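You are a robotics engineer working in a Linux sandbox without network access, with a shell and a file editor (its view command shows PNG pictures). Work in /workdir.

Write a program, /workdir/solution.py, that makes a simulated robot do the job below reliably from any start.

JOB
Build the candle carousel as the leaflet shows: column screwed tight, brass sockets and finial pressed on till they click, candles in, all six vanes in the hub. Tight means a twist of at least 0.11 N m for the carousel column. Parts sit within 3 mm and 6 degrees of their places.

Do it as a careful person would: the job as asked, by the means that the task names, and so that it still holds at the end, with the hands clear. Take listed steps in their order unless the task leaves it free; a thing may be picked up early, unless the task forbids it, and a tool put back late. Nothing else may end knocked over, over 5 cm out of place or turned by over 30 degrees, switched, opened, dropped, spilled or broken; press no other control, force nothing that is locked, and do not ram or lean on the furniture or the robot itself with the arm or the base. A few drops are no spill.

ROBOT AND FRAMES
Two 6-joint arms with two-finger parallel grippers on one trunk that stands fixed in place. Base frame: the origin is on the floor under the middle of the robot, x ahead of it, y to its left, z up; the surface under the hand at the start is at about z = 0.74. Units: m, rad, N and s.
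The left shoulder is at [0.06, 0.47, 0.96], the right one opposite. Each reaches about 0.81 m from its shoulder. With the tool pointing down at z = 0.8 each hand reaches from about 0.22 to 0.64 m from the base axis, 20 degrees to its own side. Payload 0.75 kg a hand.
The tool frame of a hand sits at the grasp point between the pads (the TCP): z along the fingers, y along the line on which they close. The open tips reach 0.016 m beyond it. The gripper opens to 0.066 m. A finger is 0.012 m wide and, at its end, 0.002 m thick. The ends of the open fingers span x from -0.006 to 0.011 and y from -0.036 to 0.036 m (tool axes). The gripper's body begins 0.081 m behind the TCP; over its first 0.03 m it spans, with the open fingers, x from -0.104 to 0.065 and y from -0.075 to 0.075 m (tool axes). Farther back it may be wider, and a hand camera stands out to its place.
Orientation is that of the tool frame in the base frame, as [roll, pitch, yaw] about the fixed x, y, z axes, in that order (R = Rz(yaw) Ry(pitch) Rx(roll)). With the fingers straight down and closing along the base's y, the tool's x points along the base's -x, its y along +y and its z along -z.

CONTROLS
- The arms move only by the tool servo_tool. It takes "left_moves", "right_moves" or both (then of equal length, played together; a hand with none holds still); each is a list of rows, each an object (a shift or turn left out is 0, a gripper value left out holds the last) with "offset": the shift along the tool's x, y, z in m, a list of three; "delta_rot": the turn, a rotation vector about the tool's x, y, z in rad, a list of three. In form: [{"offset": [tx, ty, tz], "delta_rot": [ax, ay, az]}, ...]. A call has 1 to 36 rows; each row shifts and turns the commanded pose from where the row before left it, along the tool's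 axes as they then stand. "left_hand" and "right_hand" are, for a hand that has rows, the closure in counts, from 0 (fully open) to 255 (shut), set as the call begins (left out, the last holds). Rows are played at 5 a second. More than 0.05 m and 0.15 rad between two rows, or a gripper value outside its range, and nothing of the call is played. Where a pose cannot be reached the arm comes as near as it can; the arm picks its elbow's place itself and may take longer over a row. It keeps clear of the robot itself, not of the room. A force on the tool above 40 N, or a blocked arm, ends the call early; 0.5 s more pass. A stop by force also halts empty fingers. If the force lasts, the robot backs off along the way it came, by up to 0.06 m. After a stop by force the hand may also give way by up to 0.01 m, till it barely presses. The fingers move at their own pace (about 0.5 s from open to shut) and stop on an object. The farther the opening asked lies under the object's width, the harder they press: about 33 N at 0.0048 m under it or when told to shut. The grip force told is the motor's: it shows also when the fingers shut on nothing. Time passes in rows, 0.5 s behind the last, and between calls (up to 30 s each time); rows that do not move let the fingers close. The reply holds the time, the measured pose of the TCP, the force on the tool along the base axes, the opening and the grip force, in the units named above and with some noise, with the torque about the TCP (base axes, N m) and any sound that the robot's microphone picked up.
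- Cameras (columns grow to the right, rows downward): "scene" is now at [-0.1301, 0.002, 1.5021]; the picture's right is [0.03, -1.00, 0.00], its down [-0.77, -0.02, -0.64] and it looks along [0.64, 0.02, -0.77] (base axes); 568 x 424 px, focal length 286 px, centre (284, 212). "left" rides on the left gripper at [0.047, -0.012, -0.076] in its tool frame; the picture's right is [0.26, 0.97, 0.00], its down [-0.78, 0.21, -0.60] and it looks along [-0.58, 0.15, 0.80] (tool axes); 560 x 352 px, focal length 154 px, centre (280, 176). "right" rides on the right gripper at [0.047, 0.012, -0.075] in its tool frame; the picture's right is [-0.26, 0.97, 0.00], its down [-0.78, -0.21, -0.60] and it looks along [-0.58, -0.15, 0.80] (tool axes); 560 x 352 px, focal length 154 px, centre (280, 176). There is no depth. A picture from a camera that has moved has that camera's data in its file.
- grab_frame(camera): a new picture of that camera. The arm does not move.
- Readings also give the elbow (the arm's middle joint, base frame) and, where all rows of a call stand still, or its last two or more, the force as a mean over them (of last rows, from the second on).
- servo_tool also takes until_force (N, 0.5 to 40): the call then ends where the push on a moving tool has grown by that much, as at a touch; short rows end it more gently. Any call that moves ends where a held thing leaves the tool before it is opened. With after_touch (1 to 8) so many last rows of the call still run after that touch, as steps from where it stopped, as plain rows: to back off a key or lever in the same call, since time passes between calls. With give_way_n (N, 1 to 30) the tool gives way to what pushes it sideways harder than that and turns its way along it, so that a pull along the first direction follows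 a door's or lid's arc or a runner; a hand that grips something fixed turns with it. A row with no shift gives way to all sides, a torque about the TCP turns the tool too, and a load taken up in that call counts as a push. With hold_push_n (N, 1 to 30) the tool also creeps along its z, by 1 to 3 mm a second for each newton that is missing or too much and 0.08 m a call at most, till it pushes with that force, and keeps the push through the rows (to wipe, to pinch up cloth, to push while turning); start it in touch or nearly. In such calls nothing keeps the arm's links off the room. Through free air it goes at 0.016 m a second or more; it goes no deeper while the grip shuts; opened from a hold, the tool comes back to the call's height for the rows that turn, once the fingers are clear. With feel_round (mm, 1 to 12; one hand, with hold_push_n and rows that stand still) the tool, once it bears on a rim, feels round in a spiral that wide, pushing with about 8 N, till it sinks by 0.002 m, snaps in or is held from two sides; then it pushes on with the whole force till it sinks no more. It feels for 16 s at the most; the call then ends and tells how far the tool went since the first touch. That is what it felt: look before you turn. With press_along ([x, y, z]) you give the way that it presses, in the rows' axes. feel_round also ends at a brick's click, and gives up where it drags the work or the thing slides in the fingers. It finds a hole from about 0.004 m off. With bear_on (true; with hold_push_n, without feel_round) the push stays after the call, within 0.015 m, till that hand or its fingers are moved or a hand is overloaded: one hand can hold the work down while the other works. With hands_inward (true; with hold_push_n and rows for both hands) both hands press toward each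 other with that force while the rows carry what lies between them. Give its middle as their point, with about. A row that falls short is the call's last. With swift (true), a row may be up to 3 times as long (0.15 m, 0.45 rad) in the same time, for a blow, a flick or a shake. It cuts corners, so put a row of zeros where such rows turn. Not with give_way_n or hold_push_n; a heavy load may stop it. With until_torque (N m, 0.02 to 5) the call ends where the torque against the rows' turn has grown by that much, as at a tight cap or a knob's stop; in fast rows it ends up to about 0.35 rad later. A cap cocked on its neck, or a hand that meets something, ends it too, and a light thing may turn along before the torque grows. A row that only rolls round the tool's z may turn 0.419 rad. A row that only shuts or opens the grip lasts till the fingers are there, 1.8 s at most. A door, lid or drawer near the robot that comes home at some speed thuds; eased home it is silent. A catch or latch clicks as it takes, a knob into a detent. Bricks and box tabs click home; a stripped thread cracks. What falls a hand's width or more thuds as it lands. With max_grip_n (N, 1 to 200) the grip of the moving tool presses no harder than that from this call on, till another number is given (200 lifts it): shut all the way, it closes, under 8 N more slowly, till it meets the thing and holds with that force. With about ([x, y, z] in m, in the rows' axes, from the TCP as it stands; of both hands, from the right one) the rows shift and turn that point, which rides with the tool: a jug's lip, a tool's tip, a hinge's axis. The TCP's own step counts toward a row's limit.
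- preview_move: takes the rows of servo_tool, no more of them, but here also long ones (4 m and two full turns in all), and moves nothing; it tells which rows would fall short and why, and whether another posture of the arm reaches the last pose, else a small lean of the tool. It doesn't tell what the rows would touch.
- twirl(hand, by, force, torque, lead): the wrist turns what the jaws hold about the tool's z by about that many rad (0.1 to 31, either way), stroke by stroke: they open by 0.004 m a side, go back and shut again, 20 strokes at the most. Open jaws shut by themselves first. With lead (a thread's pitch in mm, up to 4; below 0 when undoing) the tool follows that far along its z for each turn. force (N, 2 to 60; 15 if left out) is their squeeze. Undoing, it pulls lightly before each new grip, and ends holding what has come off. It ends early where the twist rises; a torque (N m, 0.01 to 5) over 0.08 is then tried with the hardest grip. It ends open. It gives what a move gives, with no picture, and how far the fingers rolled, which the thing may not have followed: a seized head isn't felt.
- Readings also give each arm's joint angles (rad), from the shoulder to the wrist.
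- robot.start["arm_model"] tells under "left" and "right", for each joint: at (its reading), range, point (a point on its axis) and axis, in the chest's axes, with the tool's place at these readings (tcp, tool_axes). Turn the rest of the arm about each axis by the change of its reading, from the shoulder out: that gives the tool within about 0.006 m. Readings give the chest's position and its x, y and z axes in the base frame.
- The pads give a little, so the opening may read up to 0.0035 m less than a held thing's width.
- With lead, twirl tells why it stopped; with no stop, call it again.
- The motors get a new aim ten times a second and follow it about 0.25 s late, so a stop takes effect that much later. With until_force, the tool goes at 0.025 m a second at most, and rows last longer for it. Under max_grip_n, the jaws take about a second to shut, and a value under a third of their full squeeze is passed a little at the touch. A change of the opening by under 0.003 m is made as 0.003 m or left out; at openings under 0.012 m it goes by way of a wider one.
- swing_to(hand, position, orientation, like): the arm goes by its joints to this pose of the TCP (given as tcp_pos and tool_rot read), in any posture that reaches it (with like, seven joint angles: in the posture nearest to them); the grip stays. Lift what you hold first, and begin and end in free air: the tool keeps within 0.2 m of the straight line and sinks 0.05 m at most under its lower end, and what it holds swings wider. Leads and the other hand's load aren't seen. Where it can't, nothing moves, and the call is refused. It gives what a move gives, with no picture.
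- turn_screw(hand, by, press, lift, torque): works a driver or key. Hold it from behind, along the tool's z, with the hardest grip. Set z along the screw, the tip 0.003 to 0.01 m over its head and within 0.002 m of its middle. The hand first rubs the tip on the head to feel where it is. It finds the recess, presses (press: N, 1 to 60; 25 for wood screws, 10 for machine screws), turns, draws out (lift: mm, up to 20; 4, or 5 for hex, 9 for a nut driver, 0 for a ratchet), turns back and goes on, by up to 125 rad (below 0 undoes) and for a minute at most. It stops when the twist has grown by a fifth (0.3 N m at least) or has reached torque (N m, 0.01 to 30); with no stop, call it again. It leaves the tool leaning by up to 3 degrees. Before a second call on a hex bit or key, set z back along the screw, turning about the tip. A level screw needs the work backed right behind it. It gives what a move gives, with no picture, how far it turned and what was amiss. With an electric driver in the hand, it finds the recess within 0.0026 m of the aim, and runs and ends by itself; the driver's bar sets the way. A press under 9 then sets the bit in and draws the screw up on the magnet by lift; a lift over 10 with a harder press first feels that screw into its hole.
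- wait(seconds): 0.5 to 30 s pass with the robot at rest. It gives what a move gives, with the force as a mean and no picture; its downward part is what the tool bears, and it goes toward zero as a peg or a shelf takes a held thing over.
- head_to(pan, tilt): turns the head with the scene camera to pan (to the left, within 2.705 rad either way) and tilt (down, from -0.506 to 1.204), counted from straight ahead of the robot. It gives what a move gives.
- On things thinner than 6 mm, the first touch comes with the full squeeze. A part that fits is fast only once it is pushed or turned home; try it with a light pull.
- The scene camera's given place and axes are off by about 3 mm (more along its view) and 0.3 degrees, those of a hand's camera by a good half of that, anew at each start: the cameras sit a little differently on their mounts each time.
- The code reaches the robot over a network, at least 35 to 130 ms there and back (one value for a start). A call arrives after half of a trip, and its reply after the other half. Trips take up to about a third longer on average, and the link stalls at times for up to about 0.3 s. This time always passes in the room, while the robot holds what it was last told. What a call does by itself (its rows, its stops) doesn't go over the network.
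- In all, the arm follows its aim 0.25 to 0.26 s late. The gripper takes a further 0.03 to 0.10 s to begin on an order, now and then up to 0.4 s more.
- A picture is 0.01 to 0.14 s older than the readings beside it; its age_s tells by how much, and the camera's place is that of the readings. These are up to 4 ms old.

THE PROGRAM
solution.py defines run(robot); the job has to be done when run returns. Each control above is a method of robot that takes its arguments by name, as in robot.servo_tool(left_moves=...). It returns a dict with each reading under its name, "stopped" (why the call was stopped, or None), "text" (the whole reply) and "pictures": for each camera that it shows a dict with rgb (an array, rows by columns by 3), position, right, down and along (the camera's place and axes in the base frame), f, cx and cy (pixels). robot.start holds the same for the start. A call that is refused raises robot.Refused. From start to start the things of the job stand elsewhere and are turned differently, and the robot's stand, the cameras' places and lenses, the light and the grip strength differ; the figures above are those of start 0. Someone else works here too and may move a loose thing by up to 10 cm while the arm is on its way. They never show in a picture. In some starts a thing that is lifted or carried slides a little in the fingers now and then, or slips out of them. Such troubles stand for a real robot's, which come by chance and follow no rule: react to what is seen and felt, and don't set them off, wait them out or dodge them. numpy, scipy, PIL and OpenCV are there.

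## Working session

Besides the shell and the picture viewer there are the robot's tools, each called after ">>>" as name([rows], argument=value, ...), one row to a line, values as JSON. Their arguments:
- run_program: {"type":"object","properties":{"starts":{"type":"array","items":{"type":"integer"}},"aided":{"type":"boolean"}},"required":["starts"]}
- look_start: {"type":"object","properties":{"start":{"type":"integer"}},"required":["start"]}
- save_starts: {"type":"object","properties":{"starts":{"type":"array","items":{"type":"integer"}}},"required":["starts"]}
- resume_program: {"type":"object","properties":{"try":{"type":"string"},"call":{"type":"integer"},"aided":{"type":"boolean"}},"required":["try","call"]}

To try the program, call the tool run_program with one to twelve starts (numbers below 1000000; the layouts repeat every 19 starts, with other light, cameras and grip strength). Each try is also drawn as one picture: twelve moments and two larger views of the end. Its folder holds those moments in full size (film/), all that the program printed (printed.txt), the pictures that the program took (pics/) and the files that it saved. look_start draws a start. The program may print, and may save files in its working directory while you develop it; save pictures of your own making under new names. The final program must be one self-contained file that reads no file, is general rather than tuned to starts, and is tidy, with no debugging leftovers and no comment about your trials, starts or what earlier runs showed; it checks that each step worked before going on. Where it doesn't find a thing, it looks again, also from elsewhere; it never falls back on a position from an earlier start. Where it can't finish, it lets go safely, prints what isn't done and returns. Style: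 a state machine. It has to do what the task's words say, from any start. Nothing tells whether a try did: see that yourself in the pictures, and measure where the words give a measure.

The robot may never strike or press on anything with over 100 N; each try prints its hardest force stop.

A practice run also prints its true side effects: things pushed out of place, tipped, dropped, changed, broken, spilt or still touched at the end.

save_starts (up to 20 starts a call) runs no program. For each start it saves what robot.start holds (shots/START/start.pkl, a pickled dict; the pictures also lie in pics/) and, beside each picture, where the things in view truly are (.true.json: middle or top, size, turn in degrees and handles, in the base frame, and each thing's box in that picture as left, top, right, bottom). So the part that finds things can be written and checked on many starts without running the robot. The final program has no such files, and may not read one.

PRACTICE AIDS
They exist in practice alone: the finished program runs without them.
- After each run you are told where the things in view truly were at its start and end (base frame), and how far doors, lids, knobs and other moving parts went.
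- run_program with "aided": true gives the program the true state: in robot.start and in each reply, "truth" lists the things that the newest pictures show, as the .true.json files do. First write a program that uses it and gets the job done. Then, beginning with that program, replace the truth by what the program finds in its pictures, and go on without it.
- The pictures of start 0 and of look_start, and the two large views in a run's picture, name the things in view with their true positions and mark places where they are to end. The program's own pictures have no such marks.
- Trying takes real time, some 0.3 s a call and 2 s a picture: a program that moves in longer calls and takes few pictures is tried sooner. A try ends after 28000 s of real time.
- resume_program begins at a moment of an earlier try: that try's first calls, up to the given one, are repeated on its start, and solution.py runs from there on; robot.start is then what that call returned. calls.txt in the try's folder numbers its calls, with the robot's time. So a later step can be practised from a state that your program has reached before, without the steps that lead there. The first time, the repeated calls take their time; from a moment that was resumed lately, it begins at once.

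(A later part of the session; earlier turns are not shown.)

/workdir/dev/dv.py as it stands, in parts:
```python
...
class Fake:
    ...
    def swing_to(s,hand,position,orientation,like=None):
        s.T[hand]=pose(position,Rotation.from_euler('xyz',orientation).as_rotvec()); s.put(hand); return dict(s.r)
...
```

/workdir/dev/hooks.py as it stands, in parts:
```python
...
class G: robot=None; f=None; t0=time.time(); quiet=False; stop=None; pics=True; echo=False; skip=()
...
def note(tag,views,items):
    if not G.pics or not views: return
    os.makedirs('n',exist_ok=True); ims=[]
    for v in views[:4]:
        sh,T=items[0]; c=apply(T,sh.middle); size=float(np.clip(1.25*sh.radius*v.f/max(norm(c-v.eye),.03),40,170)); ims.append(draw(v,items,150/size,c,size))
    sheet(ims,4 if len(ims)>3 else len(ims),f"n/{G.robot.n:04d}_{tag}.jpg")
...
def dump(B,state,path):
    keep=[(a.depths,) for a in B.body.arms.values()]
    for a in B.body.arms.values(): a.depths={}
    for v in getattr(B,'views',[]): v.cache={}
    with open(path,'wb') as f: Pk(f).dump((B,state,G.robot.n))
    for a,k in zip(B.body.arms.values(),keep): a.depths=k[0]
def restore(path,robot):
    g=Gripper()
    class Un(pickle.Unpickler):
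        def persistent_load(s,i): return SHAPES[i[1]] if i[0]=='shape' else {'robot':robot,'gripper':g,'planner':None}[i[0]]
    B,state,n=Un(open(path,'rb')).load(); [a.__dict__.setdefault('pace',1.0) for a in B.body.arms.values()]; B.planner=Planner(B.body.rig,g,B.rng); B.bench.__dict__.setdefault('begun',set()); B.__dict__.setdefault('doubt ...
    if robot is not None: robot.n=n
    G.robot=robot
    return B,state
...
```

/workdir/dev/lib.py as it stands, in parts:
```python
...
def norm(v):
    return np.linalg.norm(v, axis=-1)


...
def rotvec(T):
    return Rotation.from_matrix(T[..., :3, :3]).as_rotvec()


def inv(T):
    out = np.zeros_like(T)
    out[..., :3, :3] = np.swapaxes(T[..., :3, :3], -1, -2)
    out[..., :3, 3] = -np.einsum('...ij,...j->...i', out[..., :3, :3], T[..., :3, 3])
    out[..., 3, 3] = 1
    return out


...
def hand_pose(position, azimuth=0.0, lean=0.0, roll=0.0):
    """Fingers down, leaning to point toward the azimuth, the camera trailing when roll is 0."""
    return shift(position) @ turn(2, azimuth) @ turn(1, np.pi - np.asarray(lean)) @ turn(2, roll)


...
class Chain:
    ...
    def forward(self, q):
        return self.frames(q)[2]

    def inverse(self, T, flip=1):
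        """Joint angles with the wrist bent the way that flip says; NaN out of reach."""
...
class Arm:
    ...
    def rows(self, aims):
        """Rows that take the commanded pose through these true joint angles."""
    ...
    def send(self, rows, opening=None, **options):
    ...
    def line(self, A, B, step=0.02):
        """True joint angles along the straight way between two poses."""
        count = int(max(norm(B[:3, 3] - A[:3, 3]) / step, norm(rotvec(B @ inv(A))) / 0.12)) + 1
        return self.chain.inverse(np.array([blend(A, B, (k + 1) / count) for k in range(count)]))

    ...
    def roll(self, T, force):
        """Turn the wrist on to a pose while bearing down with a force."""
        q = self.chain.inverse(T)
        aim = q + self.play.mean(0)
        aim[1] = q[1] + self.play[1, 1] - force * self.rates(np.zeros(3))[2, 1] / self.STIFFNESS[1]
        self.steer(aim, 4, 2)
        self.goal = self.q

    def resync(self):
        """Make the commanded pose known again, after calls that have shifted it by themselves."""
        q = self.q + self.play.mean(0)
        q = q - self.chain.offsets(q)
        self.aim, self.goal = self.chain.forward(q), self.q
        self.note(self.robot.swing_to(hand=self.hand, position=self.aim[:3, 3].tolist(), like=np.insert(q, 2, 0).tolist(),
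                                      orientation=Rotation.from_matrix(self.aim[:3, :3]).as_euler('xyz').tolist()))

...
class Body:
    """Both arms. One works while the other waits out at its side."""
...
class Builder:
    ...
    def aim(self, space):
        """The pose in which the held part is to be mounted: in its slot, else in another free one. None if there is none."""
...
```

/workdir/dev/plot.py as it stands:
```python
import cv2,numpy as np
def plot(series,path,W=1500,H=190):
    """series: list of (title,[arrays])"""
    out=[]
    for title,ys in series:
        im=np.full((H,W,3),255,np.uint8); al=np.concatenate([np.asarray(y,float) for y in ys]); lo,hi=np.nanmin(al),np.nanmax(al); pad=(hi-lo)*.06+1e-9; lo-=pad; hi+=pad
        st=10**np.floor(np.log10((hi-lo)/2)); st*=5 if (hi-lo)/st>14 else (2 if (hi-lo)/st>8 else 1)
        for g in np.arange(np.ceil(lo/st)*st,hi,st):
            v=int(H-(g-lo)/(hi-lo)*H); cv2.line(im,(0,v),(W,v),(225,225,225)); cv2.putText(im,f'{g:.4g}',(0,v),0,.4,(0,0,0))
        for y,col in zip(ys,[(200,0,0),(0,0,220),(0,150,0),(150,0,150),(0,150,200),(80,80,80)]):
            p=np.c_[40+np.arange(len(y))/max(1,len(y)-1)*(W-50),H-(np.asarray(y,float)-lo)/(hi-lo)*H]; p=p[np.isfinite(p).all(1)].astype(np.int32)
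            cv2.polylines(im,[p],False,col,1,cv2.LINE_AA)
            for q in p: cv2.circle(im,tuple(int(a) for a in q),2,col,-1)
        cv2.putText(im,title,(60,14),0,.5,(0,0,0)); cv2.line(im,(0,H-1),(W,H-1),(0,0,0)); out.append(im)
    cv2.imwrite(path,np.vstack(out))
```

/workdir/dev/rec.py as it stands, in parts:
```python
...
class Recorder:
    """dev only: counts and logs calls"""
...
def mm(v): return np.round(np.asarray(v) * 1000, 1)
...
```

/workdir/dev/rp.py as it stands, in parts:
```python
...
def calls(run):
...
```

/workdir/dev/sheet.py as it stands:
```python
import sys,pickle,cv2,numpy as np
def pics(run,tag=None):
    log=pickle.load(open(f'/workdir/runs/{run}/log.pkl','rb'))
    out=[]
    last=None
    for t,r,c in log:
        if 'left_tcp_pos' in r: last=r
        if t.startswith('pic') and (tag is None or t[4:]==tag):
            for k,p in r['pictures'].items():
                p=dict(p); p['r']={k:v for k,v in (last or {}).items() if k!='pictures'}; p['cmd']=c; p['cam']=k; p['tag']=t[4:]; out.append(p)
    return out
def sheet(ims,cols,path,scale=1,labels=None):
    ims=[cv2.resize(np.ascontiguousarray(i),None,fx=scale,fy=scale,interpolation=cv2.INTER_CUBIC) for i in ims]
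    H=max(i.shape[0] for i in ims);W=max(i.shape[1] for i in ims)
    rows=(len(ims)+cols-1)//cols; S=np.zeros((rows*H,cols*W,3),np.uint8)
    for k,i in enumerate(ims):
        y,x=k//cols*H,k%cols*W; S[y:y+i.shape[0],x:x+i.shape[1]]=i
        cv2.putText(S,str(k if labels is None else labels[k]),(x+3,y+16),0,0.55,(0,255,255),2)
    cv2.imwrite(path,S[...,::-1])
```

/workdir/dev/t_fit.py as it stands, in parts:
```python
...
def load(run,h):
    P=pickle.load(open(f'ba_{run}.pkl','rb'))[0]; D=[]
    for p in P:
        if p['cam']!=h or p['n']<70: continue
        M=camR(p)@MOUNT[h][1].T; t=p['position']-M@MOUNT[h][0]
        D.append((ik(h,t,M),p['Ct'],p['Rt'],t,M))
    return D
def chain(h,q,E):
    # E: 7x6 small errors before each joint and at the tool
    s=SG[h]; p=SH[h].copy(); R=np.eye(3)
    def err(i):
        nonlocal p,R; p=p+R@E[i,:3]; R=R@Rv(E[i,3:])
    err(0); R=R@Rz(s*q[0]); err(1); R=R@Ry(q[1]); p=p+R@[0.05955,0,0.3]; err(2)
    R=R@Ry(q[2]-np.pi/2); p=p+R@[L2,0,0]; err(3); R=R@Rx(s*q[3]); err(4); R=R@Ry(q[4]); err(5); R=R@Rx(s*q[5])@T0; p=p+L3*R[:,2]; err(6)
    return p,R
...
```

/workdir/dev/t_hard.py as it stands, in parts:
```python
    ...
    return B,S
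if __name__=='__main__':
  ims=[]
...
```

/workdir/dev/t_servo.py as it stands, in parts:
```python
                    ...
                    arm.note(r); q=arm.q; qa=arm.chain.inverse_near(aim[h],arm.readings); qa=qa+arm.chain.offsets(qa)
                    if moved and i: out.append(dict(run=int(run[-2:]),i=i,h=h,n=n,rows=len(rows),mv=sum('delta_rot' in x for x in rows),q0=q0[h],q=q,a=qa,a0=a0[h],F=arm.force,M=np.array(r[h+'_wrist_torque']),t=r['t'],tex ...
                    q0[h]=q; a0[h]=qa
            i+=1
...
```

```bash
cd /workdir/dev; cat >> plot.py <<'E'
def scatter(title,x,y,c=None,xr=None,yr=None,W=420,H=330):
    im=np.full((H,W,3),255,np.uint8); x=np.asarray(x,float); y=np.asarray(y,float)
    xr=xr or np.percentile(x,[.5,99.5]); yr=yr or np.percentile(y,[.5,99.5])
    U=lambda a:(a-xr[0])/(xr[1]-xr[0])*W; V=lambda a:H-(a-yr[0])/(yr[1]-yr[0])*H
    for r,ax in((xr,0),(yr,1)):
        st=10**np.floor(np.log10((r[1]-r[0])/2)); st*=5 if (r[1]-r[0])/st>14 else (2 if (r[1]-r[0])/st>8 else 1)
        for g in np.arange(np.ceil(r[0]/st)*st,r[1],st):
            col=(150,)*3 if abs(g)<1e-9 else (228,)*3
            if ax: v=int(V(g)); cv2.line(im,(0,v),(W,v),col); cv2.putText(im,f'{g:.3g}',(0,v),0,.35,(0,0,0))
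            else: u=int(U(g)); cv2.line(im,(u,0),(u,H),col); cv2.putText(im,f'{g:.3g}',(u,H-3),0,.35,(0,0,0))
    cols=[(200,0,0),(0,0,220),(0,150,0),(150,0,150),(0,150,200),(80,80,80),(200,200,0)]
    for k in range(len(x)):
        if np.isfinite(x[k]+y[k]): cv2.circle(im,(int(np.clip(U(x[k]),-9,W+9)),int(np.clip(V(y[k]),-9,H+9))),1,cols[0 if c is None else int(c[k])%7],-1)
    cv2.putText(im,title,(40,14),0,.5,(0,0,0)); cv2.rectangle(im,(0,0),(W-1,H-1),(0,0,0)); return im
def grid(ims,n,path='/workdir/v/a.png'):
    ims=ims+[ims[0]*0]*(-len(ims)%n); cv2.imwrite(path,np.vstack([np.hstack(ims[i:i+n]) for i in range(0,len(ims),n)]))
E
cat > t_servo2.py <<'E'
from plot import *; import pickle
D=pickle.load(open('/tmp/servo.pkl','rb')); A=lambda k:np.array([d[k] for d in D])
q0,q,a,run=A('q0')*1e3,A('q')*1e3,A('a')*1e3,A('run'); m=(A('mv')==1)&(A('rows')==3)&(abs(q-q0)[:,:5].max(1)<30)&(A('F')[:,2]<4)
print(m.sum()); c=np.searchsorted(np.unique(run),run)
grid([scatter(f'j{j} dq vs a-q0',(a-q0)[m,j],(q-q0)[m,j],c[m],xr=(-70,15) if j==1 else (-25,25),yr=(-15,15)) for j in range(6)],3)
E
python3 t_servo2.py
```

```text
3760
```

View /workdir/v/a.png

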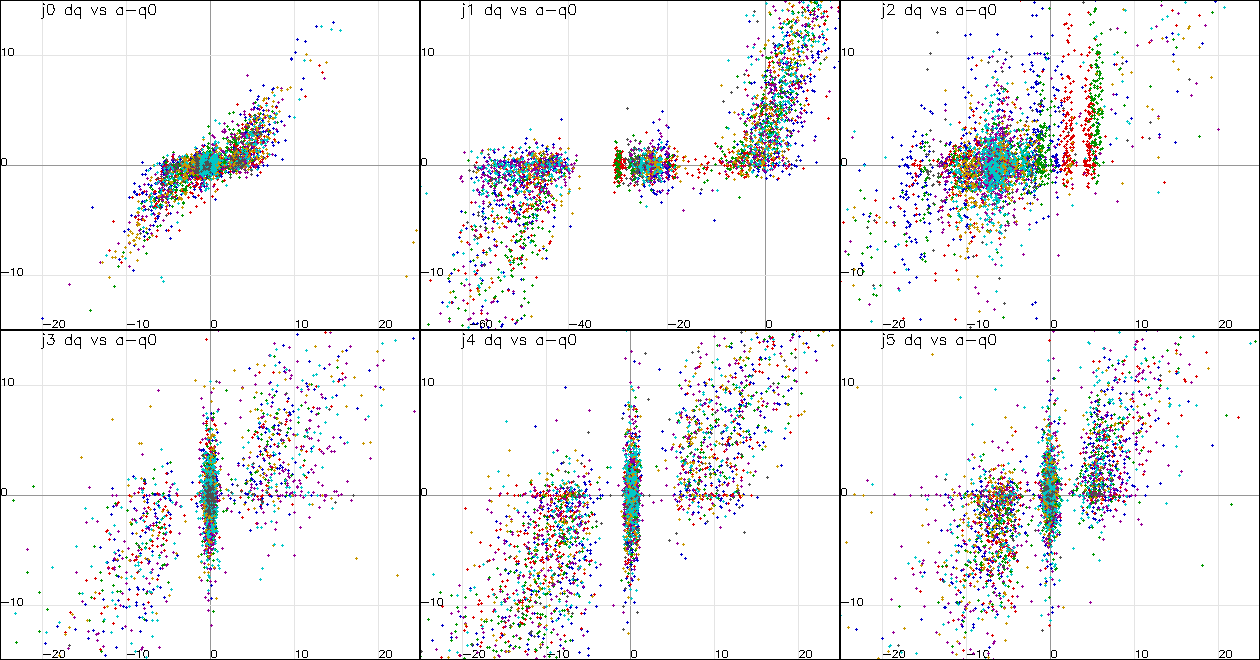

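```bash
cd /workdir/dev; cat > t_servo3.py <<'E'
from plot import *; from hooks import *
import glob
D=pickle.load(open('/tmp/servo.pkl','rb')); A=lambda k:np.array([d[k] for d in D])
B,_=restore(sorted(glob.glob(f'/workdir/runs/038_start21/s/*.pkl'))[0],None); ch=B.body.arms['right'].chain
q0,q,a,a0,run=A('q0'),A('q'),A('a'),A('a0'),A('run'); m=(A('mv')==1)&(A('rows')==3)&(abs(q-q0)[:,:5].max(1)<.03)&(A('F')[:,2]<4)
Ta,Ta0=ch.forward(a),ch.forward(a0); dp=1e3*(Ta[:,:3,3]-Ta0[:,:3,3]); dr=1e3*rotvec(Ta@inv(Ta0)); still=abs(q-q0).max(1)<.0007
print(still[m].mean())
lag=1e3*(a-q); dq=1e3*(q-q0); x=1e3*(a-q0)
h=m&(abs(x[:,3:]).max(1)<1.5)&(abs(x[:,0])<2)&(x[:,2]<-3)&(x[:,2]>-10)
print(h.sum()); print(np.corrcoef(np.c_[dq,1e3*(a-a0)][h].T)[:6].round(2)); print(dq[h].std(0),dq[h].mean(0))
grid([scatter('dr vs dp, still red',norm(dp)[m],norm(dr)[m],still[m],xr=(0,6),yr=(0,30)),
 scatter('dq4 vs dq2 hold',dq[h,2],dq[h,4]),scatter('dq4 vs da1 hold',1e3*(a-a0)[h,1],dq[h,4]),scatter('dq2 vs da1 hold',1e3*(a-a0)[h,1],dq[h,2]),scatter('dq4 vs lag4 before',1e3*(a0-q0)[h,4],dq[h,4]),scatter('dq3 vs lag3 before',1e3*(a0-q0)[h,3],dq[h,3])],3)
E
python3 t_servo3.py
```

```text
0.04893617021276596
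409
[[ 1.    0.02 -0.04 -0.51  0.    0.44  0.08 -0.01 -0.02 -0.02  0.    0.02]
 [ 0.02  1.   -0.37  0.02  0.31  0.01  0.04  0.52 -0.01 -0.09  0.03  0.16]
 [-0.04 -0.37  1.   -0.06 -0.78  0.04  0.05 -0.01  0.11 -0.03 -0.11  0.04]
 [-0.51  0.02 -0.06  1.    0.07 -0.7  -0.06 -0.01 -0.01  0.08 -0.02 -0.06]
 [ 0.    0.31 -0.78  0.07  1.   -0.04  0.01  0.11 -0.12  0.01  0.08  0.02]
 [ 0.44  0.01  0.04 -0.7  -0.04  1.    0.06 -0.02  0.    0.08  0.03  0.06]]
[0.7268 4.4987 3.1829 2.3176 3.1308 2.6443] [ 0.0205  5.2331 -0.2163 -0.1787 -0.4673 -0.0759]
```

View /workdir/v/a.png

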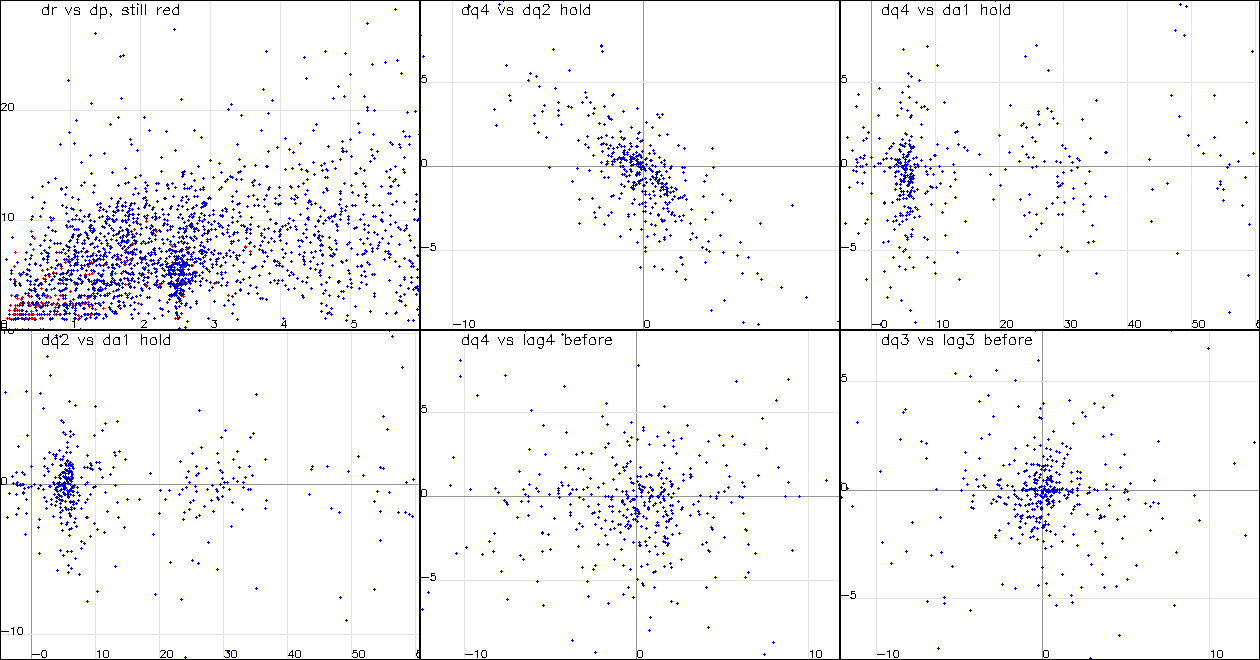

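```bash
cd /workdir/dev; cat > t_servo4.py <<'E'
from plot import *; from hooks import *
import glob
D=pickle.load(open('/tmp/servo.pkl','rb')); A=lambda k:np.array([d[k] for d in D])
B,_=restore(sorted(glob.glob(f'/workdir/runs/038_start21/s/*.pkl'))[0],None); ch=B.body.arms['right'].chain
D=[d for d in D if d['h']=='right']
q0,q,a,a0,run,I=A('q0'),A('q'),A('a'),A('a0'),A('run'),A('i'); W=np.c_[A('F'),A('M')]
T=ch.forward(q); Tm=ch.forward(q[:,None]+1e-6*np.eye(6)); J=np.swapaxes(np.concatenate([Tm[...,:3,3]-T[:,None,:3,3],rotvec(Tm@inv(T)[:,None])],-1),1,2)/1e-6
tau=-np.einsum('nij,ni->nj',J,W); dtau=tau-np.roll(tau,1,0); dlag=(a-q)-(a0-q0)
sm=(A('mv')==1)&(A('rows')==3)&(abs(q-q0)[:,:5].max(1)<.03); m=sm&np.roll(sm,1)&(I-np.roll(I,1)==1)
if __name__=='__main__':
    still=abs(q-q0).max(1)<.0007
    grid([scatter(f'j{j} dtau vs dlag',1e3*dlag[m,j],dtau[m,j],still[m]) for j in range(6)]+[scatter(f'j{j} tau vs dq',1e3*(q-q0)[m,j],tau[m,j],run[m]) for j in range(6)],3)
E
python3 t_servo4.py
```

```text
Traceback (most recent call last):
  File "/workdir/dev/t_servo4.py", line 7, in <module>
    T=ch.forward(q); Tm=ch.forward(q[:,None]+1e-6*np.eye(6)); J=np.swapaxes(np.concatenate([Tm[...,:3,3]-T[:,None,:3,3],rotvec(Tm@inv(T)[:,None])],-1),1,2)/1e-6
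                                                                                                                        ~~~~~~^^^^^^^^^^^^^^^^^^^
  File "/workdir/dev/lib.py", line 60, in rotvec
    return Rotation.from_matrix(T[..., :3, :3]).as_rotvec()
           ~~~~~~~~~~~~~~~~~~~~^^^^^^^^^^^^^^^^
  File "scipy/spatial/transform/_rotation.pyx", line 1128, in scipy.spatial.transform._rotation.Rotation.from_matrix
ValueError: Expected `matrix` to have shape (3, 3) or (N, 3, 3), got (5079, 6, 3, 3)
```

View /workdir/v/a.png

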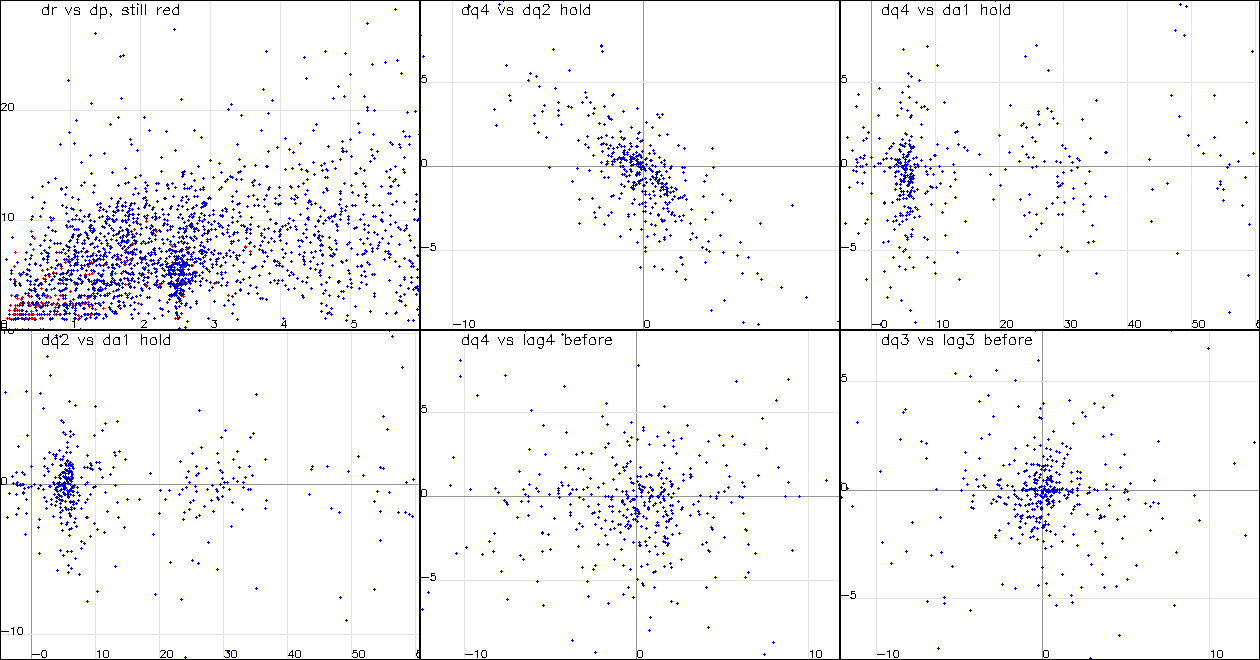

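```bash
cd /workdir/dev; sed -i 's/rotvec(Tm@inv(T)\[:,None\])/rotvec((Tm@inv(T)[:,None]).reshape(-1,4,4)).reshape(-1,6,3)/' t_servo4.py; python3 t_servo4.py && echo ok
```

```text
ok
```

View /workdir/v/a.png

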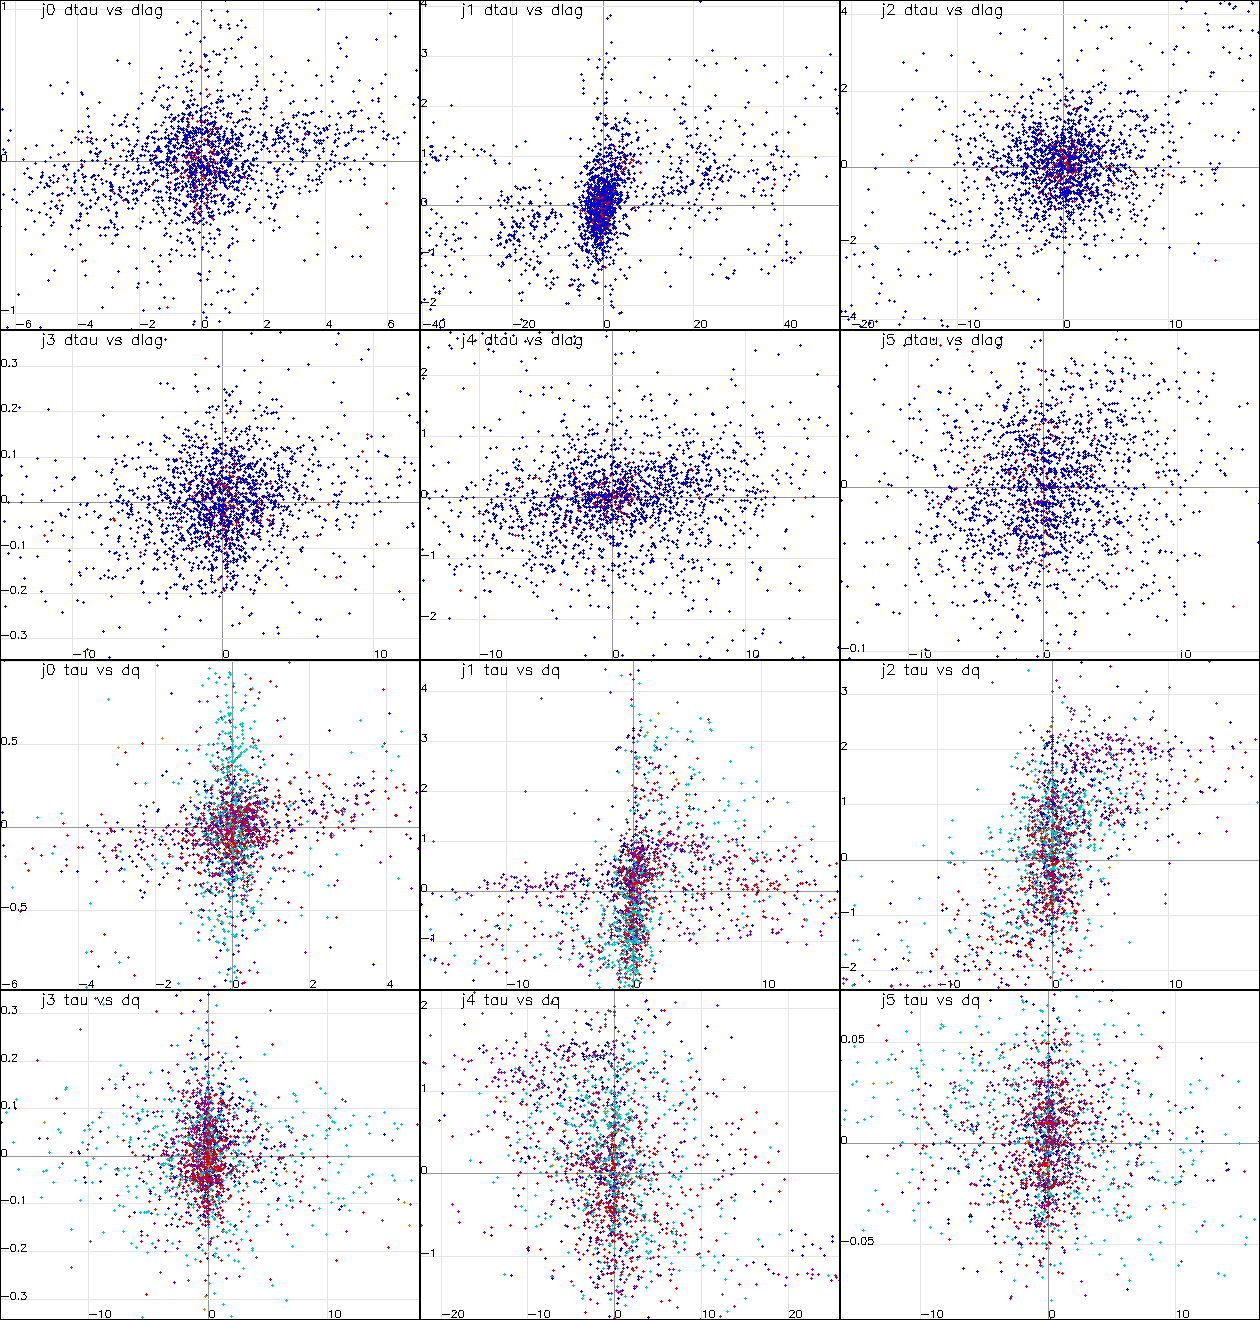

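```bash
cd /workdir/dev; cat > t_servo5.py <<'E'
from hooks import *
import glob
run='038_start21'; i=0
with open(f'/workdir/runs/{run}/calls.pkl','rb') as f:
    while i<=1141:
        n,k,r=pickle.load(f)
        if i>=1125 and 'left_tcp_pos' in r: print(i,r['t'],mm(k['right_moves'][0]['offset']),mm(k['right_moves'][0]['delta_rot']),r['right_tcp_pos'],r['right_tool_rot'],r['right_joint angles'])
        if i in(1129,1131): print(r['text'])
        i+=1
E
python3 t_servo5.py; sed -n 95,210p m1_kin.py
```

```text
1125 1704.5 [-2.7  1.8  4.5] [ 2. -0.  7.] [0.4284, -0.1715, 0.96] [-3.098, 0.103, 1.927] [0.714, 0.483, 0.0, 1.22, -0.08, 1.517, 1.939]
1126 1705.7 [ 2.9 -0.9  0.6] [ -2.  -1. -10.] [0.4276, -0.1708, 0.9582] [-3.098, 0.103, 1.929] [0.717, 0.482, 0.0, 1.227, -0.08, 1.508, 1.939]
1127 1706.9 [-2.2 -0.  -6.5] [-16.   6.   5.] [0.4275, -0.1706, 0.9581] [-3.098, 0.101, 1.928] [0.716, 0.483, 0.0, 1.227, -0.079, 1.508, 1.939]
1128 1708.0 [-1.1  0.6  0.3] [-0.  2.  4.] [0.4275, -0.1706, 0.9581] [-3.098, 0.101, 1.928] [0.716, 0.483, 0.0, 1.227, -0.079, 1.508, 1.939]
1129 1709.2 [ 0.   0.2 -0. ] [-1.  1.  0.] [0.4275, -0.1706, 0.9581] [-3.098, 0.101, 1.928] [0.716, 0.483, 0.0, 1.227, -0.079, 1.508, 1.939]
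t: 1709.2
left_tcp_pos: [0.241, 0.6568, 1.0515]
left_tool_rot: [3.107, 0.094, -2.505]
left_ft_force: [2.8, 2.6, 1.4]
left_mean force: [3.33, 2.82, 1.32]
left_wrist_torque: [0.01, 0.02, -0.01]
left_gripper_width: 0.0238
left_grip_force: 0.0
left_joint angles: [-0.785, -0.391, 0.0, 1.993, -0.021, 1.442, -0.147]
left_elbow: [0.0181, 0.4281, 1.2599]
right_tcp_pos: [0.4275, -0.1706, 0.9581]
right_tool_rot: [-3.098, 0.101, 1.928]
right_ft_force: [1.8, 1.4, 0.6]
right_mean force: [1.33, 1.75, -0.01]
right_wrist_torque: [-0.06, 0.09, -0.02]
right_gripper_width: 0.0089
right_grip_force: 28.1
right_joint angles: [0.716, 0.483, 0.0, 1.227, -0.079, 1.508, 1.939]
right_elbow: [0.205, -0.3441, 1.198]
right joints allow a turn about the tool's z of: [1.047, -4.887]
chest position: [0.0001, 0.0, 0.9599]
chest axes: [[1.0, 0.0, 0.0], [0.0, 1.0, 0.0], [0.0, 0.0, 1.0]]
head pan, tilt: [0.227, 1.072]
1130 1710.4 [ 0.   0.3 -0. ] [-1.  0.  1.] [0.4275, -0.1706, 0.9581] [-3.098, 0.101, 1.928] [0.716, 0.483, 0.0, 1.227, -0.079, 1.508, 1.939]
1131 1711.6 [ 0.1  0.3 -0. ] [-2.  1. -0.] [0.4291, -0.1706, 0.9571] [-3.104, 0.098, 1.927] [0.714, 0.483, 0.0, 1.23, -0.079, 1.499, 1.939]
t: 1711.6
left_tcp_pos: [0.241, 0.6568, 1.0515]
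left_tool_rot: [3.107, 0.094, -2.505]
left_ft_force: [4.3, 2.4, 1.4]
left_mean force: [3.53, 2.49, 1.21]
left_wrist_torque: [0.0, -0.01, -0.01]
left_gripper_width: 0.0238
left_grip_force: 0.1
left_joint angles: [-0.785, -0.391, 0.0, 1.993, -0.021, 1.442, -0.147]
left_elbow: [0.0181, 0.4281, 1.2599]
right_tcp_pos: [0.4291, -0.1706, 0.9571]
right_tool_rot: [-3.104, 0.098, 1.927]
right_ft_force: [4.3, 4.3, 1.6]
right_mean force: [4.12, 3.81, 1.44]
right_wrist_torque: [-0.11, 0.12, -0.03]
right_gripper_width: 0.0089
right_grip_force: 27.9
right_joint angles: [0.714, 0.483, 0.0, 1.23, -0.079, 1.499, 1.939]
right_elbow: [0.205, -0.3441, 1.198]
right joints allow a turn about the tool's z of: [1.047, -4.887]
chest position: [0.0001, 0.0, 0.9599]
chest axes: [[1.0, 0.0, 0.0], [0.0, 1.0, 0.0], [0.0, 0.0, 1.0]]
head pan, tilt: [0.227, 1.072]
1132 1712.7 [ 2.3 -2.2  0.6] [  6.  -2. -19.] [0.4273, -0.1709, 0.9573] [-3.096, 0.101, 1.941] [0.717, 0.482, 0.0, 1.23, -0.079, 1.506, 1.929]
1133 1713.9 [-0.9  1.3  0. ] [-5.  1. 18.] [0.4281, -0.1701, 0.9566] [-3.101, 0.1, 1.934] [0.717, 0.482, 0.0, 1.232, -0.079, 1.499, 1.934]
1134 1715.1 [ 0.7 -1.1 12.5] [ 31. -12. -11.] [0.4278, -0.1704, 0.9566] [-3.1, 0.099, 1.932] [0.717, 0.482, 0.0, 1.232, -0.079, 1.501, 1.937]
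1135 1716.3 [ -0.6  -1.6 -10.4] [-10.  -4.   6.] [0.4249, -0.1729, 0.9577] [-3.084, 0.112, 1.932] [0.719, 0.482, 0.0, 1.23, -0.084, 1.522, 1.939]
1137 1718.0 [-2.5  1.8 -2. ] [-17.   9.  24.] [0.4267, -0.1716, 0.9573] [-3.096, 0.11, 1.909] [0.719, 0.482, 0.0, 1.23, -0.086, 1.513, 1.962]
1138 1719.1 [0.1 0.4 0.2] [-1. -0.  1.] [0.4267, -0.1716, 0.9573] [-3.096, 0.11, 1.909] [0.719, 0.482, 0.0, 1.23, -0.086, 1.513, 1.962]
1139 1720.3 [0.1 0.4 0. ] [-2.  1.  1.] [0.4267, -0.1716, 0.9573] [-3.096, 0.11, 1.909] [0.719, 0.482, 0.0, 1.23, -0.086, 1.513, 1.962]
1140 1721.5 [0.1 0.4 0. ] [-2.  1. -0.] [0.4277, -0.1712, 0.9573] [-3.102, 0.108, 1.908] [0.717, 0.482, 0.0, 1.23, -0.086, 1.506, 1.962]
1141 1722.6 [ 1.7 -2.6 11.7] [ 33. -15.  -6.] [0.4273, -0.1716, 0.9559] [-3.1, 0.108, 1.909] [0.717, 0.482, 0.0, 1.236, -0.084, 1.503, 1.962]


def blend(A, B, s):
    return pose(A[:3, 3] + s * (B[:3, 3] - A[:3, 3]), s * rotvec(B @ inv(A))) @ shift(-A[:3, 3]) @ A


def laid(down):
    """The turn about the origin that makes a direction (or each of several) point down."""
    return turn(1, np.arccos(np.clip(-down[..., 2], -1, 1))) @ turn(2, -np.arctan2(down[..., 1], down[..., 0]))


def levelled(T, height):
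    return shift(T[0, 3], T[1, 3], height) @ turn(2, np.arctan2(T[1, 0], T[0, 0]))


def alike(T, reference, order):
    """T spun about its z axis toward a reference pose, by whole parts of a turn, or freely if order is 0."""
    M = inv(T) @ reference
    spin = np.arctan2(M[1, 0] - M[0, 1], M[0, 0] + M[1, 1])
    return T @ turn(2, spin - wrap(spin, 2 * np.pi / order) if order else spin)


def hand_pose(position, azimuth=0.0, lean=0.0, roll=0.0):
    """Fingers down, leaning to point toward the azimuth, the camera trailing when roll is 0."""
    return shift(position) @ turn(2, azimuth) @ turn(1, np.pi - np.asarray(lean)) @ turn(2, roll)


# -------------------------------------------------------------- kinematics

class Chain:
    """One arm's links, with the errors of its readings (joint zeros, sag, camera seat)."""

    UPPER = np.array([0.05955, 0.0, 0.3])
    FORE, HAND = 0.3, 0.2
    LOW = np.array([-3.0, -1.75, 0.30, -2.98, -1.78, -2.98])
    HIGH = np.array([3.0, 1.20, 2.95, 2.98, 2.14, 2.98])
    SPREAD = np.array([.03, .03, .03, .08, .05, .05] + [.002] * 3 + [.004] * 3 + [.008] * 3)

    def __init__(self, hand, start):
        self.side = 1 if hand == 'right' else -1
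        self.shoulder = np.array(start['chest position']) + start['arm_model'][hand]['point'][1]
        self.seat = inv(read_pose(start, hand)) @ camera_pose(start['pictures'][hand])
        self.error = np.zeros(len(self.SPREAD))

    def frames(self, q):
        """Elbow, wrist and tool frames for joint angles (..., 6)."""
        q = np.moveaxis(np.asarray(q, float), -1, 0)
        s = self.side
        elbow = shift(self.shoulder) @ turn(2, s * q[0]) @ turn(1, q[1]) @ shift(self.UPPER)
        wrist = elbow @ turn(1, q[2] - np.pi / 2) @ shift(self.FORE, 0, 0) @ turn(0, s * q[3])
        tool = wrist @ turn(1, q[4]) @ turn(0, s * q[5]) @ turn(1, np.pi / 2) @ shift(0, 0, self.HAND)
        return elbow, wrist, tool

    def forward(self, q):
        return self.frames(q)[2]

    def inverse(self, T, flip=1):
        """Joint angles with the wrist bent the way that flip says; NaN out of reach."""
        d = T[..., :3, 3] - self.HAND * T[..., :3, 2] - self.shoulder
        azimuth, upper = np.arctan2(d[..., 1], d[..., 0]), norm(self.UPPER)
        crank = np.arctan2(self.UPPER[0], self.UPPER[2])
        c = (norm(d) ** 2 - upper ** 2 - self.FORE ** 2) / (2 * upper * self.FORE)
        bend = np.arccos(np.where(abs(c) <= 1, c, np.nan))
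        lift = np.arctan2(norm(d[..., :2]), d[..., 2]) \
            - np.arctan2(self.FORE * np.sin(bend), upper + self.FORE * np.cos(bend))
        M = inv(turn(2, azimuth) @ turn(1, lift + bend - np.pi / 2)) @ T @ turn(1, -np.pi / 2)
        pitch = flip * np.arccos(np.clip(M[..., 0, 0], -1, 1))
        twist = np.arctan2(flip * M[..., 1, 0], -flip * M[..., 2, 0])
        N = inv(turn(0, twist) @ turn(1, pitch)) @ M
        roll = np.arctan2(N[..., 2, 1], N[..., 1, 1])
        s = self.side
        return np.stack([s * azimuth, lift - crank, bend + crank, s * twist, pitch, s * roll], -1)

    def inverse_near(self, T, q):
        options = np.stack([self.inverse(T, 1), self.inverse(T, -1)])
        options[..., [3, 5]] = q[[3, 5]] + wrap(options[..., [3, 5]] - q[[3, 5]])
        return options[int(abs(options[1, 3] - q[3]) < abs(options[0, 3] - q[3]))]

    def offsets(self, q, error=None):
        """True joint angles less their readings."""
        e = self.error if error is None else error
        q = np.asarray(q, float)
        fore = np.sin(q[..., 1] + q[..., 2])
        hand = np.sin(q[..., 1] + q[..., 2]) * np.cos(q[..., 4]) \
            + np.cos(q[..., 1] + q[..., 2]) * np.sin(q[..., 4]) * np.cos(q[..., 3])
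        out = np.zeros(q.shape) + e[:6]
        out[..., 1] += e[12] * (np.sin(q[..., 1] + 0.2) + fore - 1.5)
        out[..., 2] += e[13] * (fore + 0.4 * hand - 1.1)
        out[..., 4] += e[14] * hand
        return out

    def correction(self, q, error=None):
        """Takes a pose as it is read at joint readings q to the true one."""
        return self.forward(q + self.offsets(q, error)) @ inv(self.forward(q))

    def true_camera(self, T, q, error=None):
        e = self.error if error is None else error
        return self.correction(q, e) @ T @ pose(e[6:9], e[9:12])

    def allowed(self, q_true, margin=0.0):
        q = q_true - self.offsets(np.nan_to_num(q_true))
        return np.all((q >= self.LOW + margin) & (q <= self.HIGH - margin), -1)


def read_pose(reply, hand):
    return pose(reply[hand + '_tcp_pos'], Rotation.from_euler('xyz', reply[hand + '_tool_rot']).as_rotvec())


def read_joints(reply, hand):
    return np.array(reply[hand + '_joint angles'])[[0, 1, 3, 4, 5, 6]]


def camera_pose(picture):
    axes = np.array([picture['right'], picture['down'], picture['along']]).T
    return pose(picture['position'], Rotation.from_matrix(axes).as_rotvec())
```

```bash
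cd /workdir/dev; sed -i "s/q0=q0\[h\],/q0=q0[h],r0=r0[h],r=arm.readings,/; s/q0\[h\]=q;/q0[h]=q; r0[h]=arm.readings;/; s/q0={};/q0={}; r0={};/" t_servo.py; python3 t_servo.py; cat > t_servo6.py <<'E'
from plot import *; import pickle
D=pickle.load(open('/tmp/servo.pkl','rb')); A=lambda k:np.array([d[k] for d in D])
q0,q,a,run,H=A('q0')*1e3,A('q')*1e3,A('a')*1e3,A('run'),A('h'); dr=np.rint((A('r')-A('r0'))*1e3); x=a-q0; dq=q-q0
m=(A('mv')==1)&(A('rows')==3)&(abs(q-q0)[:,:5].max(1)<30)&(A('F')[:,2]<4)
for j,(lo,hi) in enumerate([(-1,1),(-32,-20),(-10,-4),(-1.5,1.5),(-1.5,1.5),(-1.5,1.5)]):
    h=m&(x[:,j]>lo)&(x[:,j]<hi); print(j,h.sum(),np.bincount(np.clip(dr[h,j],-6,6).astype(int)+6,minlength=13),'fine-raw',(dq-dr)[h,j].std().round(2))
for r in np.unique(run):
  for hand in('left','right'):
    o=[]
    for j,(lo,hi) in enumerate([(-1,1),(-32,-20),(-10,-4),(-1.5,1.5),(-1.5,1.5),(-1.5,1.5)]):
        h=m&(x[:,j]>lo)&(x[:,j]<hi)&(run==r)&(H==hand); o.append(f'{dr[h,j].std():.1f}' if h.sum()>15 else '-')
    print(r,hand,(m&(run==r)&(H==hand)).sum(),*o)
E
python3 t_servo6.py
```

```text
9481
0 1383 [   0    0    4    1   57   19 1225   20   54    1    2    0    0] fine-raw 0.63
1 806 [  0   0   1   2  31   3 723   7  38   1   0   0   0] fine-raw 0.97
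2 1865 [  64   28   41   24  120   50 1254   42   96   39   29   28   50] fine-raw 1.76
3 2706 [  50   44   57   56  268  112 1641   92  225   49   41   32   39] fine-raw 1.26
4 1383 [ 46  46  55  59 169  49 623  43 130  41  41  34  47] fine-raw 1.66
5 1638 [  29   30   29   25  123   44 1020   47  148   36   40   24   43] fine-raw 1.49
19 left 435 0.8 1.0 3.5 1.6 2.9 2.2
19 right 206 0.7 0.5 2.0 2.4 3.5 2.8
21 left 51 0.3 - 4.2 2.6 2.6 2.2
21 right 489 0.9 0.6 2.6 1.9 2.8 1.7
24 left 77 - - 2.4 2.7 2.5 1.9
24 right 555 0.6 0.6 1.4 1.7 2.3 1.8
27 left 435 0.8 0.3 1.4 2.0 2.6 1.9
27 right 301 0.5 0.9 3.1 4.2 3.2 4.0
29 left 98 0.5 - 0.4 3.8 3.5 2.3
29 right 433 0.8 0.5 2.5 1.7 2.9 1.8
32 left 118 0.5 1.0 8.2 1.1 4.9 1.4
32 right 17 - - - - - -
34 left 345 0.7 0.4 2.2 1.8 2.8 2.2
34 right 200 0.4 0.8 3.6 3.4 2.8 4.8
```

```bash
cd /workdir/dev; cat sol.sh; cat > ../solution.py <<'E'
import sys; sys.path.insert(0,'/workdir/dev')
from hooks import *
def run(robot):
    G.robot=robot=Recorder(robot,0); body=Body(robot,np.random.default_rng(0)); arm=body.arms['right']; out=[]
    arm.resync(); home=arm.chain.inverse(hand_pose([.42,-.3,1.02],.5,0.05)); Z=[{'offset':[0,0,0]}]
    def swing(q):
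        arm.aim=arm.chain.forward(q); arm.note(robot.swing_to(hand='right',position=arm.aim[:3,3].tolist(),orientation=Rotation.from_matrix(arm.aim[:3,:3]).as_euler('xyz').tolist(),like=np.insert(q,2,0).tolist()))
    for tag,d,size,n in [('a',[1,0,1,1,1,1],.0004,40),('a',[1,0,1,1,1,1],.0004,40),('a',[1,0,1,1,1,1],.003,20),('a',[1,0,1,1,1,1],.003,20),('rest6',[1,0,1,1,1,1],.003,20),('swing',[1,0,1,1,1,1],.003,20),('swing',[1,0,1,1,1,1],.0004,30),('a',[0,0,1,0,-1,0],.002,30),('multi',[1,0,1,1,1,1],.003,20)]:
        d=np.array(d,float); swing(home-.04*d); arm.send(arm.rows(home+np.linspace(-.035,0,8)[:,None]*d)+Z*2); L=[]
        for k in range(n):
            q=home+(k+1)*size*d
            if tag=='swing': swing(q)
            elif tag=='multi': arm.send(arm.rows(q+np.linspace(-.9,0,10)[:,None]*size*d)+Z*2)
            else: arm.send(arm.rows(q[None])+Z*(6 if tag=='rest6' else 2))
            L.append(np.r_[q,arm.q,arm.readings,arm.force,arm.T[:3,3]-arm.aim[:3,3],rotvec(arm.T@inv(arm.aim)),arm.reply['t']])
        out.append((f'{tag} {d} {size}',np.array(L)))
    pickle.dump(out,open('out.pkl','wb'))
E
```

```text
#!/bin/bash
# sol.sh [checkpoint|-] [max troubles] [stop expr]: installs a dev solution with a frozen copy of the library
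cd /workdir/dev; ./mk.sh; python3 -c "import lib" || exit 1
P=None; [ -n "$1" ] && [ "$1" != "-" ] && P="'$1'"
cat > /workdir/solution.py <<EOT
import sys; sys.path.insert(0,'/workdir/dev')
from hooks import *
count=[0]; G.skip=[$SKIP]
def stop(B,name):
    count[0]+=name in('recover','seek')
    return count[0]>${2:-3} or (${3:-False})
def run(robot): start(robot,$P,stop)
EOT
```

>>> run_program(starts=[21])

```text
start 21: the program ran to its end; ended at 346 s after 259 calls; force stops 0; side effects: none; picture: runs/040_start21/film.png
truly, at the start (base frame, m): carousel foot middle [0.503, 0.044, 0.766], turned -90.0 degrees; chime candle middle [0.342, -0.285, 0.79], turned -90.0 degrees; chime candle middle [0.412, -0.285, 0.79], turned -90.0 degrees; chime candle middle [0.482, -0.285, 0.79], turned -90.0 degrees; chime candle middle [0.552, -0.286, 0.79], turned -90.0 degrees; fan hub middle [0.327, -0.056, 0.761], turned -5.0 degrees; fan vane middle [0.441, 0.498, 0.746], turned -10.0 degrees; fan vane middle [0.364, 0.29, 0.764], turned 0.0 degrees; fan vane middle [0.303, 0.138, 0.753], turned -37.0 degrees; fan vane middle [0.337, 0.418, 0.753], turned -154.0 degrees; fan vane middle [0.519, 0.289, 0.764], turned 0.0 degrees; fan vane middle [0.519, 0.214, 0.764], turned 0.0 degrees; carousel column middle [0.592, -0.082, 0.764], turned 150.0 degrees; candle socket middle [0.656, -0.231, 0.753], turned -114.0 degrees; candle socket middle [0.293, -0.129, 0.763], turned 177.0 degrees; candle socket middle [0.328, -0.184, 0.763], turned -109.0 degrees
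truly, at the end (base frame, m): carousel foot middle [0.503, 0.044, 0.766], turned -90.0 degrees; chime candle middle [0.342, -0.285, 0.79], turned -90.0 degrees; chime candle middle [0.412, -0.285, 0.79], turned -90.0 degrees; chime candle middle [0.482, -0.285, 0.79], turned -90.0 degrees; chime candle middle [0.552, -0.286, 0.79], turned -90.0 degrees; fan hub middle [0.327, -0.056, 0.761], turned -5.0 degrees; fan vane middle [0.441, 0.498, 0.746], turned -10.0 degrees; fan vane middle [0.364, 0.29, 0.764], turned 0.0 degrees; fan vane middle [0.303, 0.138, 0.753], turned -37.0 degrees; fan vane middle [0.337, 0.418, 0.753], turned -154.0 degrees; fan vane middle [0.519, 0.289, 0.764], turned 0.0 degrees; fan vane middle [0.519, 0.214, 0.764], turned 0.0 degrees; carousel column middle [0.592, -0.082, 0.764], turned 150.0 degrees; candle socket middle [0.656, -0.231, 0.753], turned -114.0 degrees; candle socket middle [0.293, -0.129, 0.763], turned 177.0 degrees; candle socket middle [0.328, -0.184, 0.763], turned -109.0 degrees
```

```bash
cd /workdir/dev; cat > t_servo7.py <<'E'
from plot import *; import pickle,sys
O=pickle.load(open(f'/workdir/runs/{sys.argv[1]}/out.pkl','rb'))
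plot([(t+' (q-aim; 0 blue,1 red,2 green,3 purple,4 orange,5 grey)',list((1e3*(L[:,6:12]-L[:,:6])-[0,1e3*(L[0,7]-L[0,1]),0,0,0,0]).T)) for t,L in O],'/workdir/v/a.png',W=1100,H=150)
E
python3 t_servo7.py 040_start21
```

```text
(no output)
```

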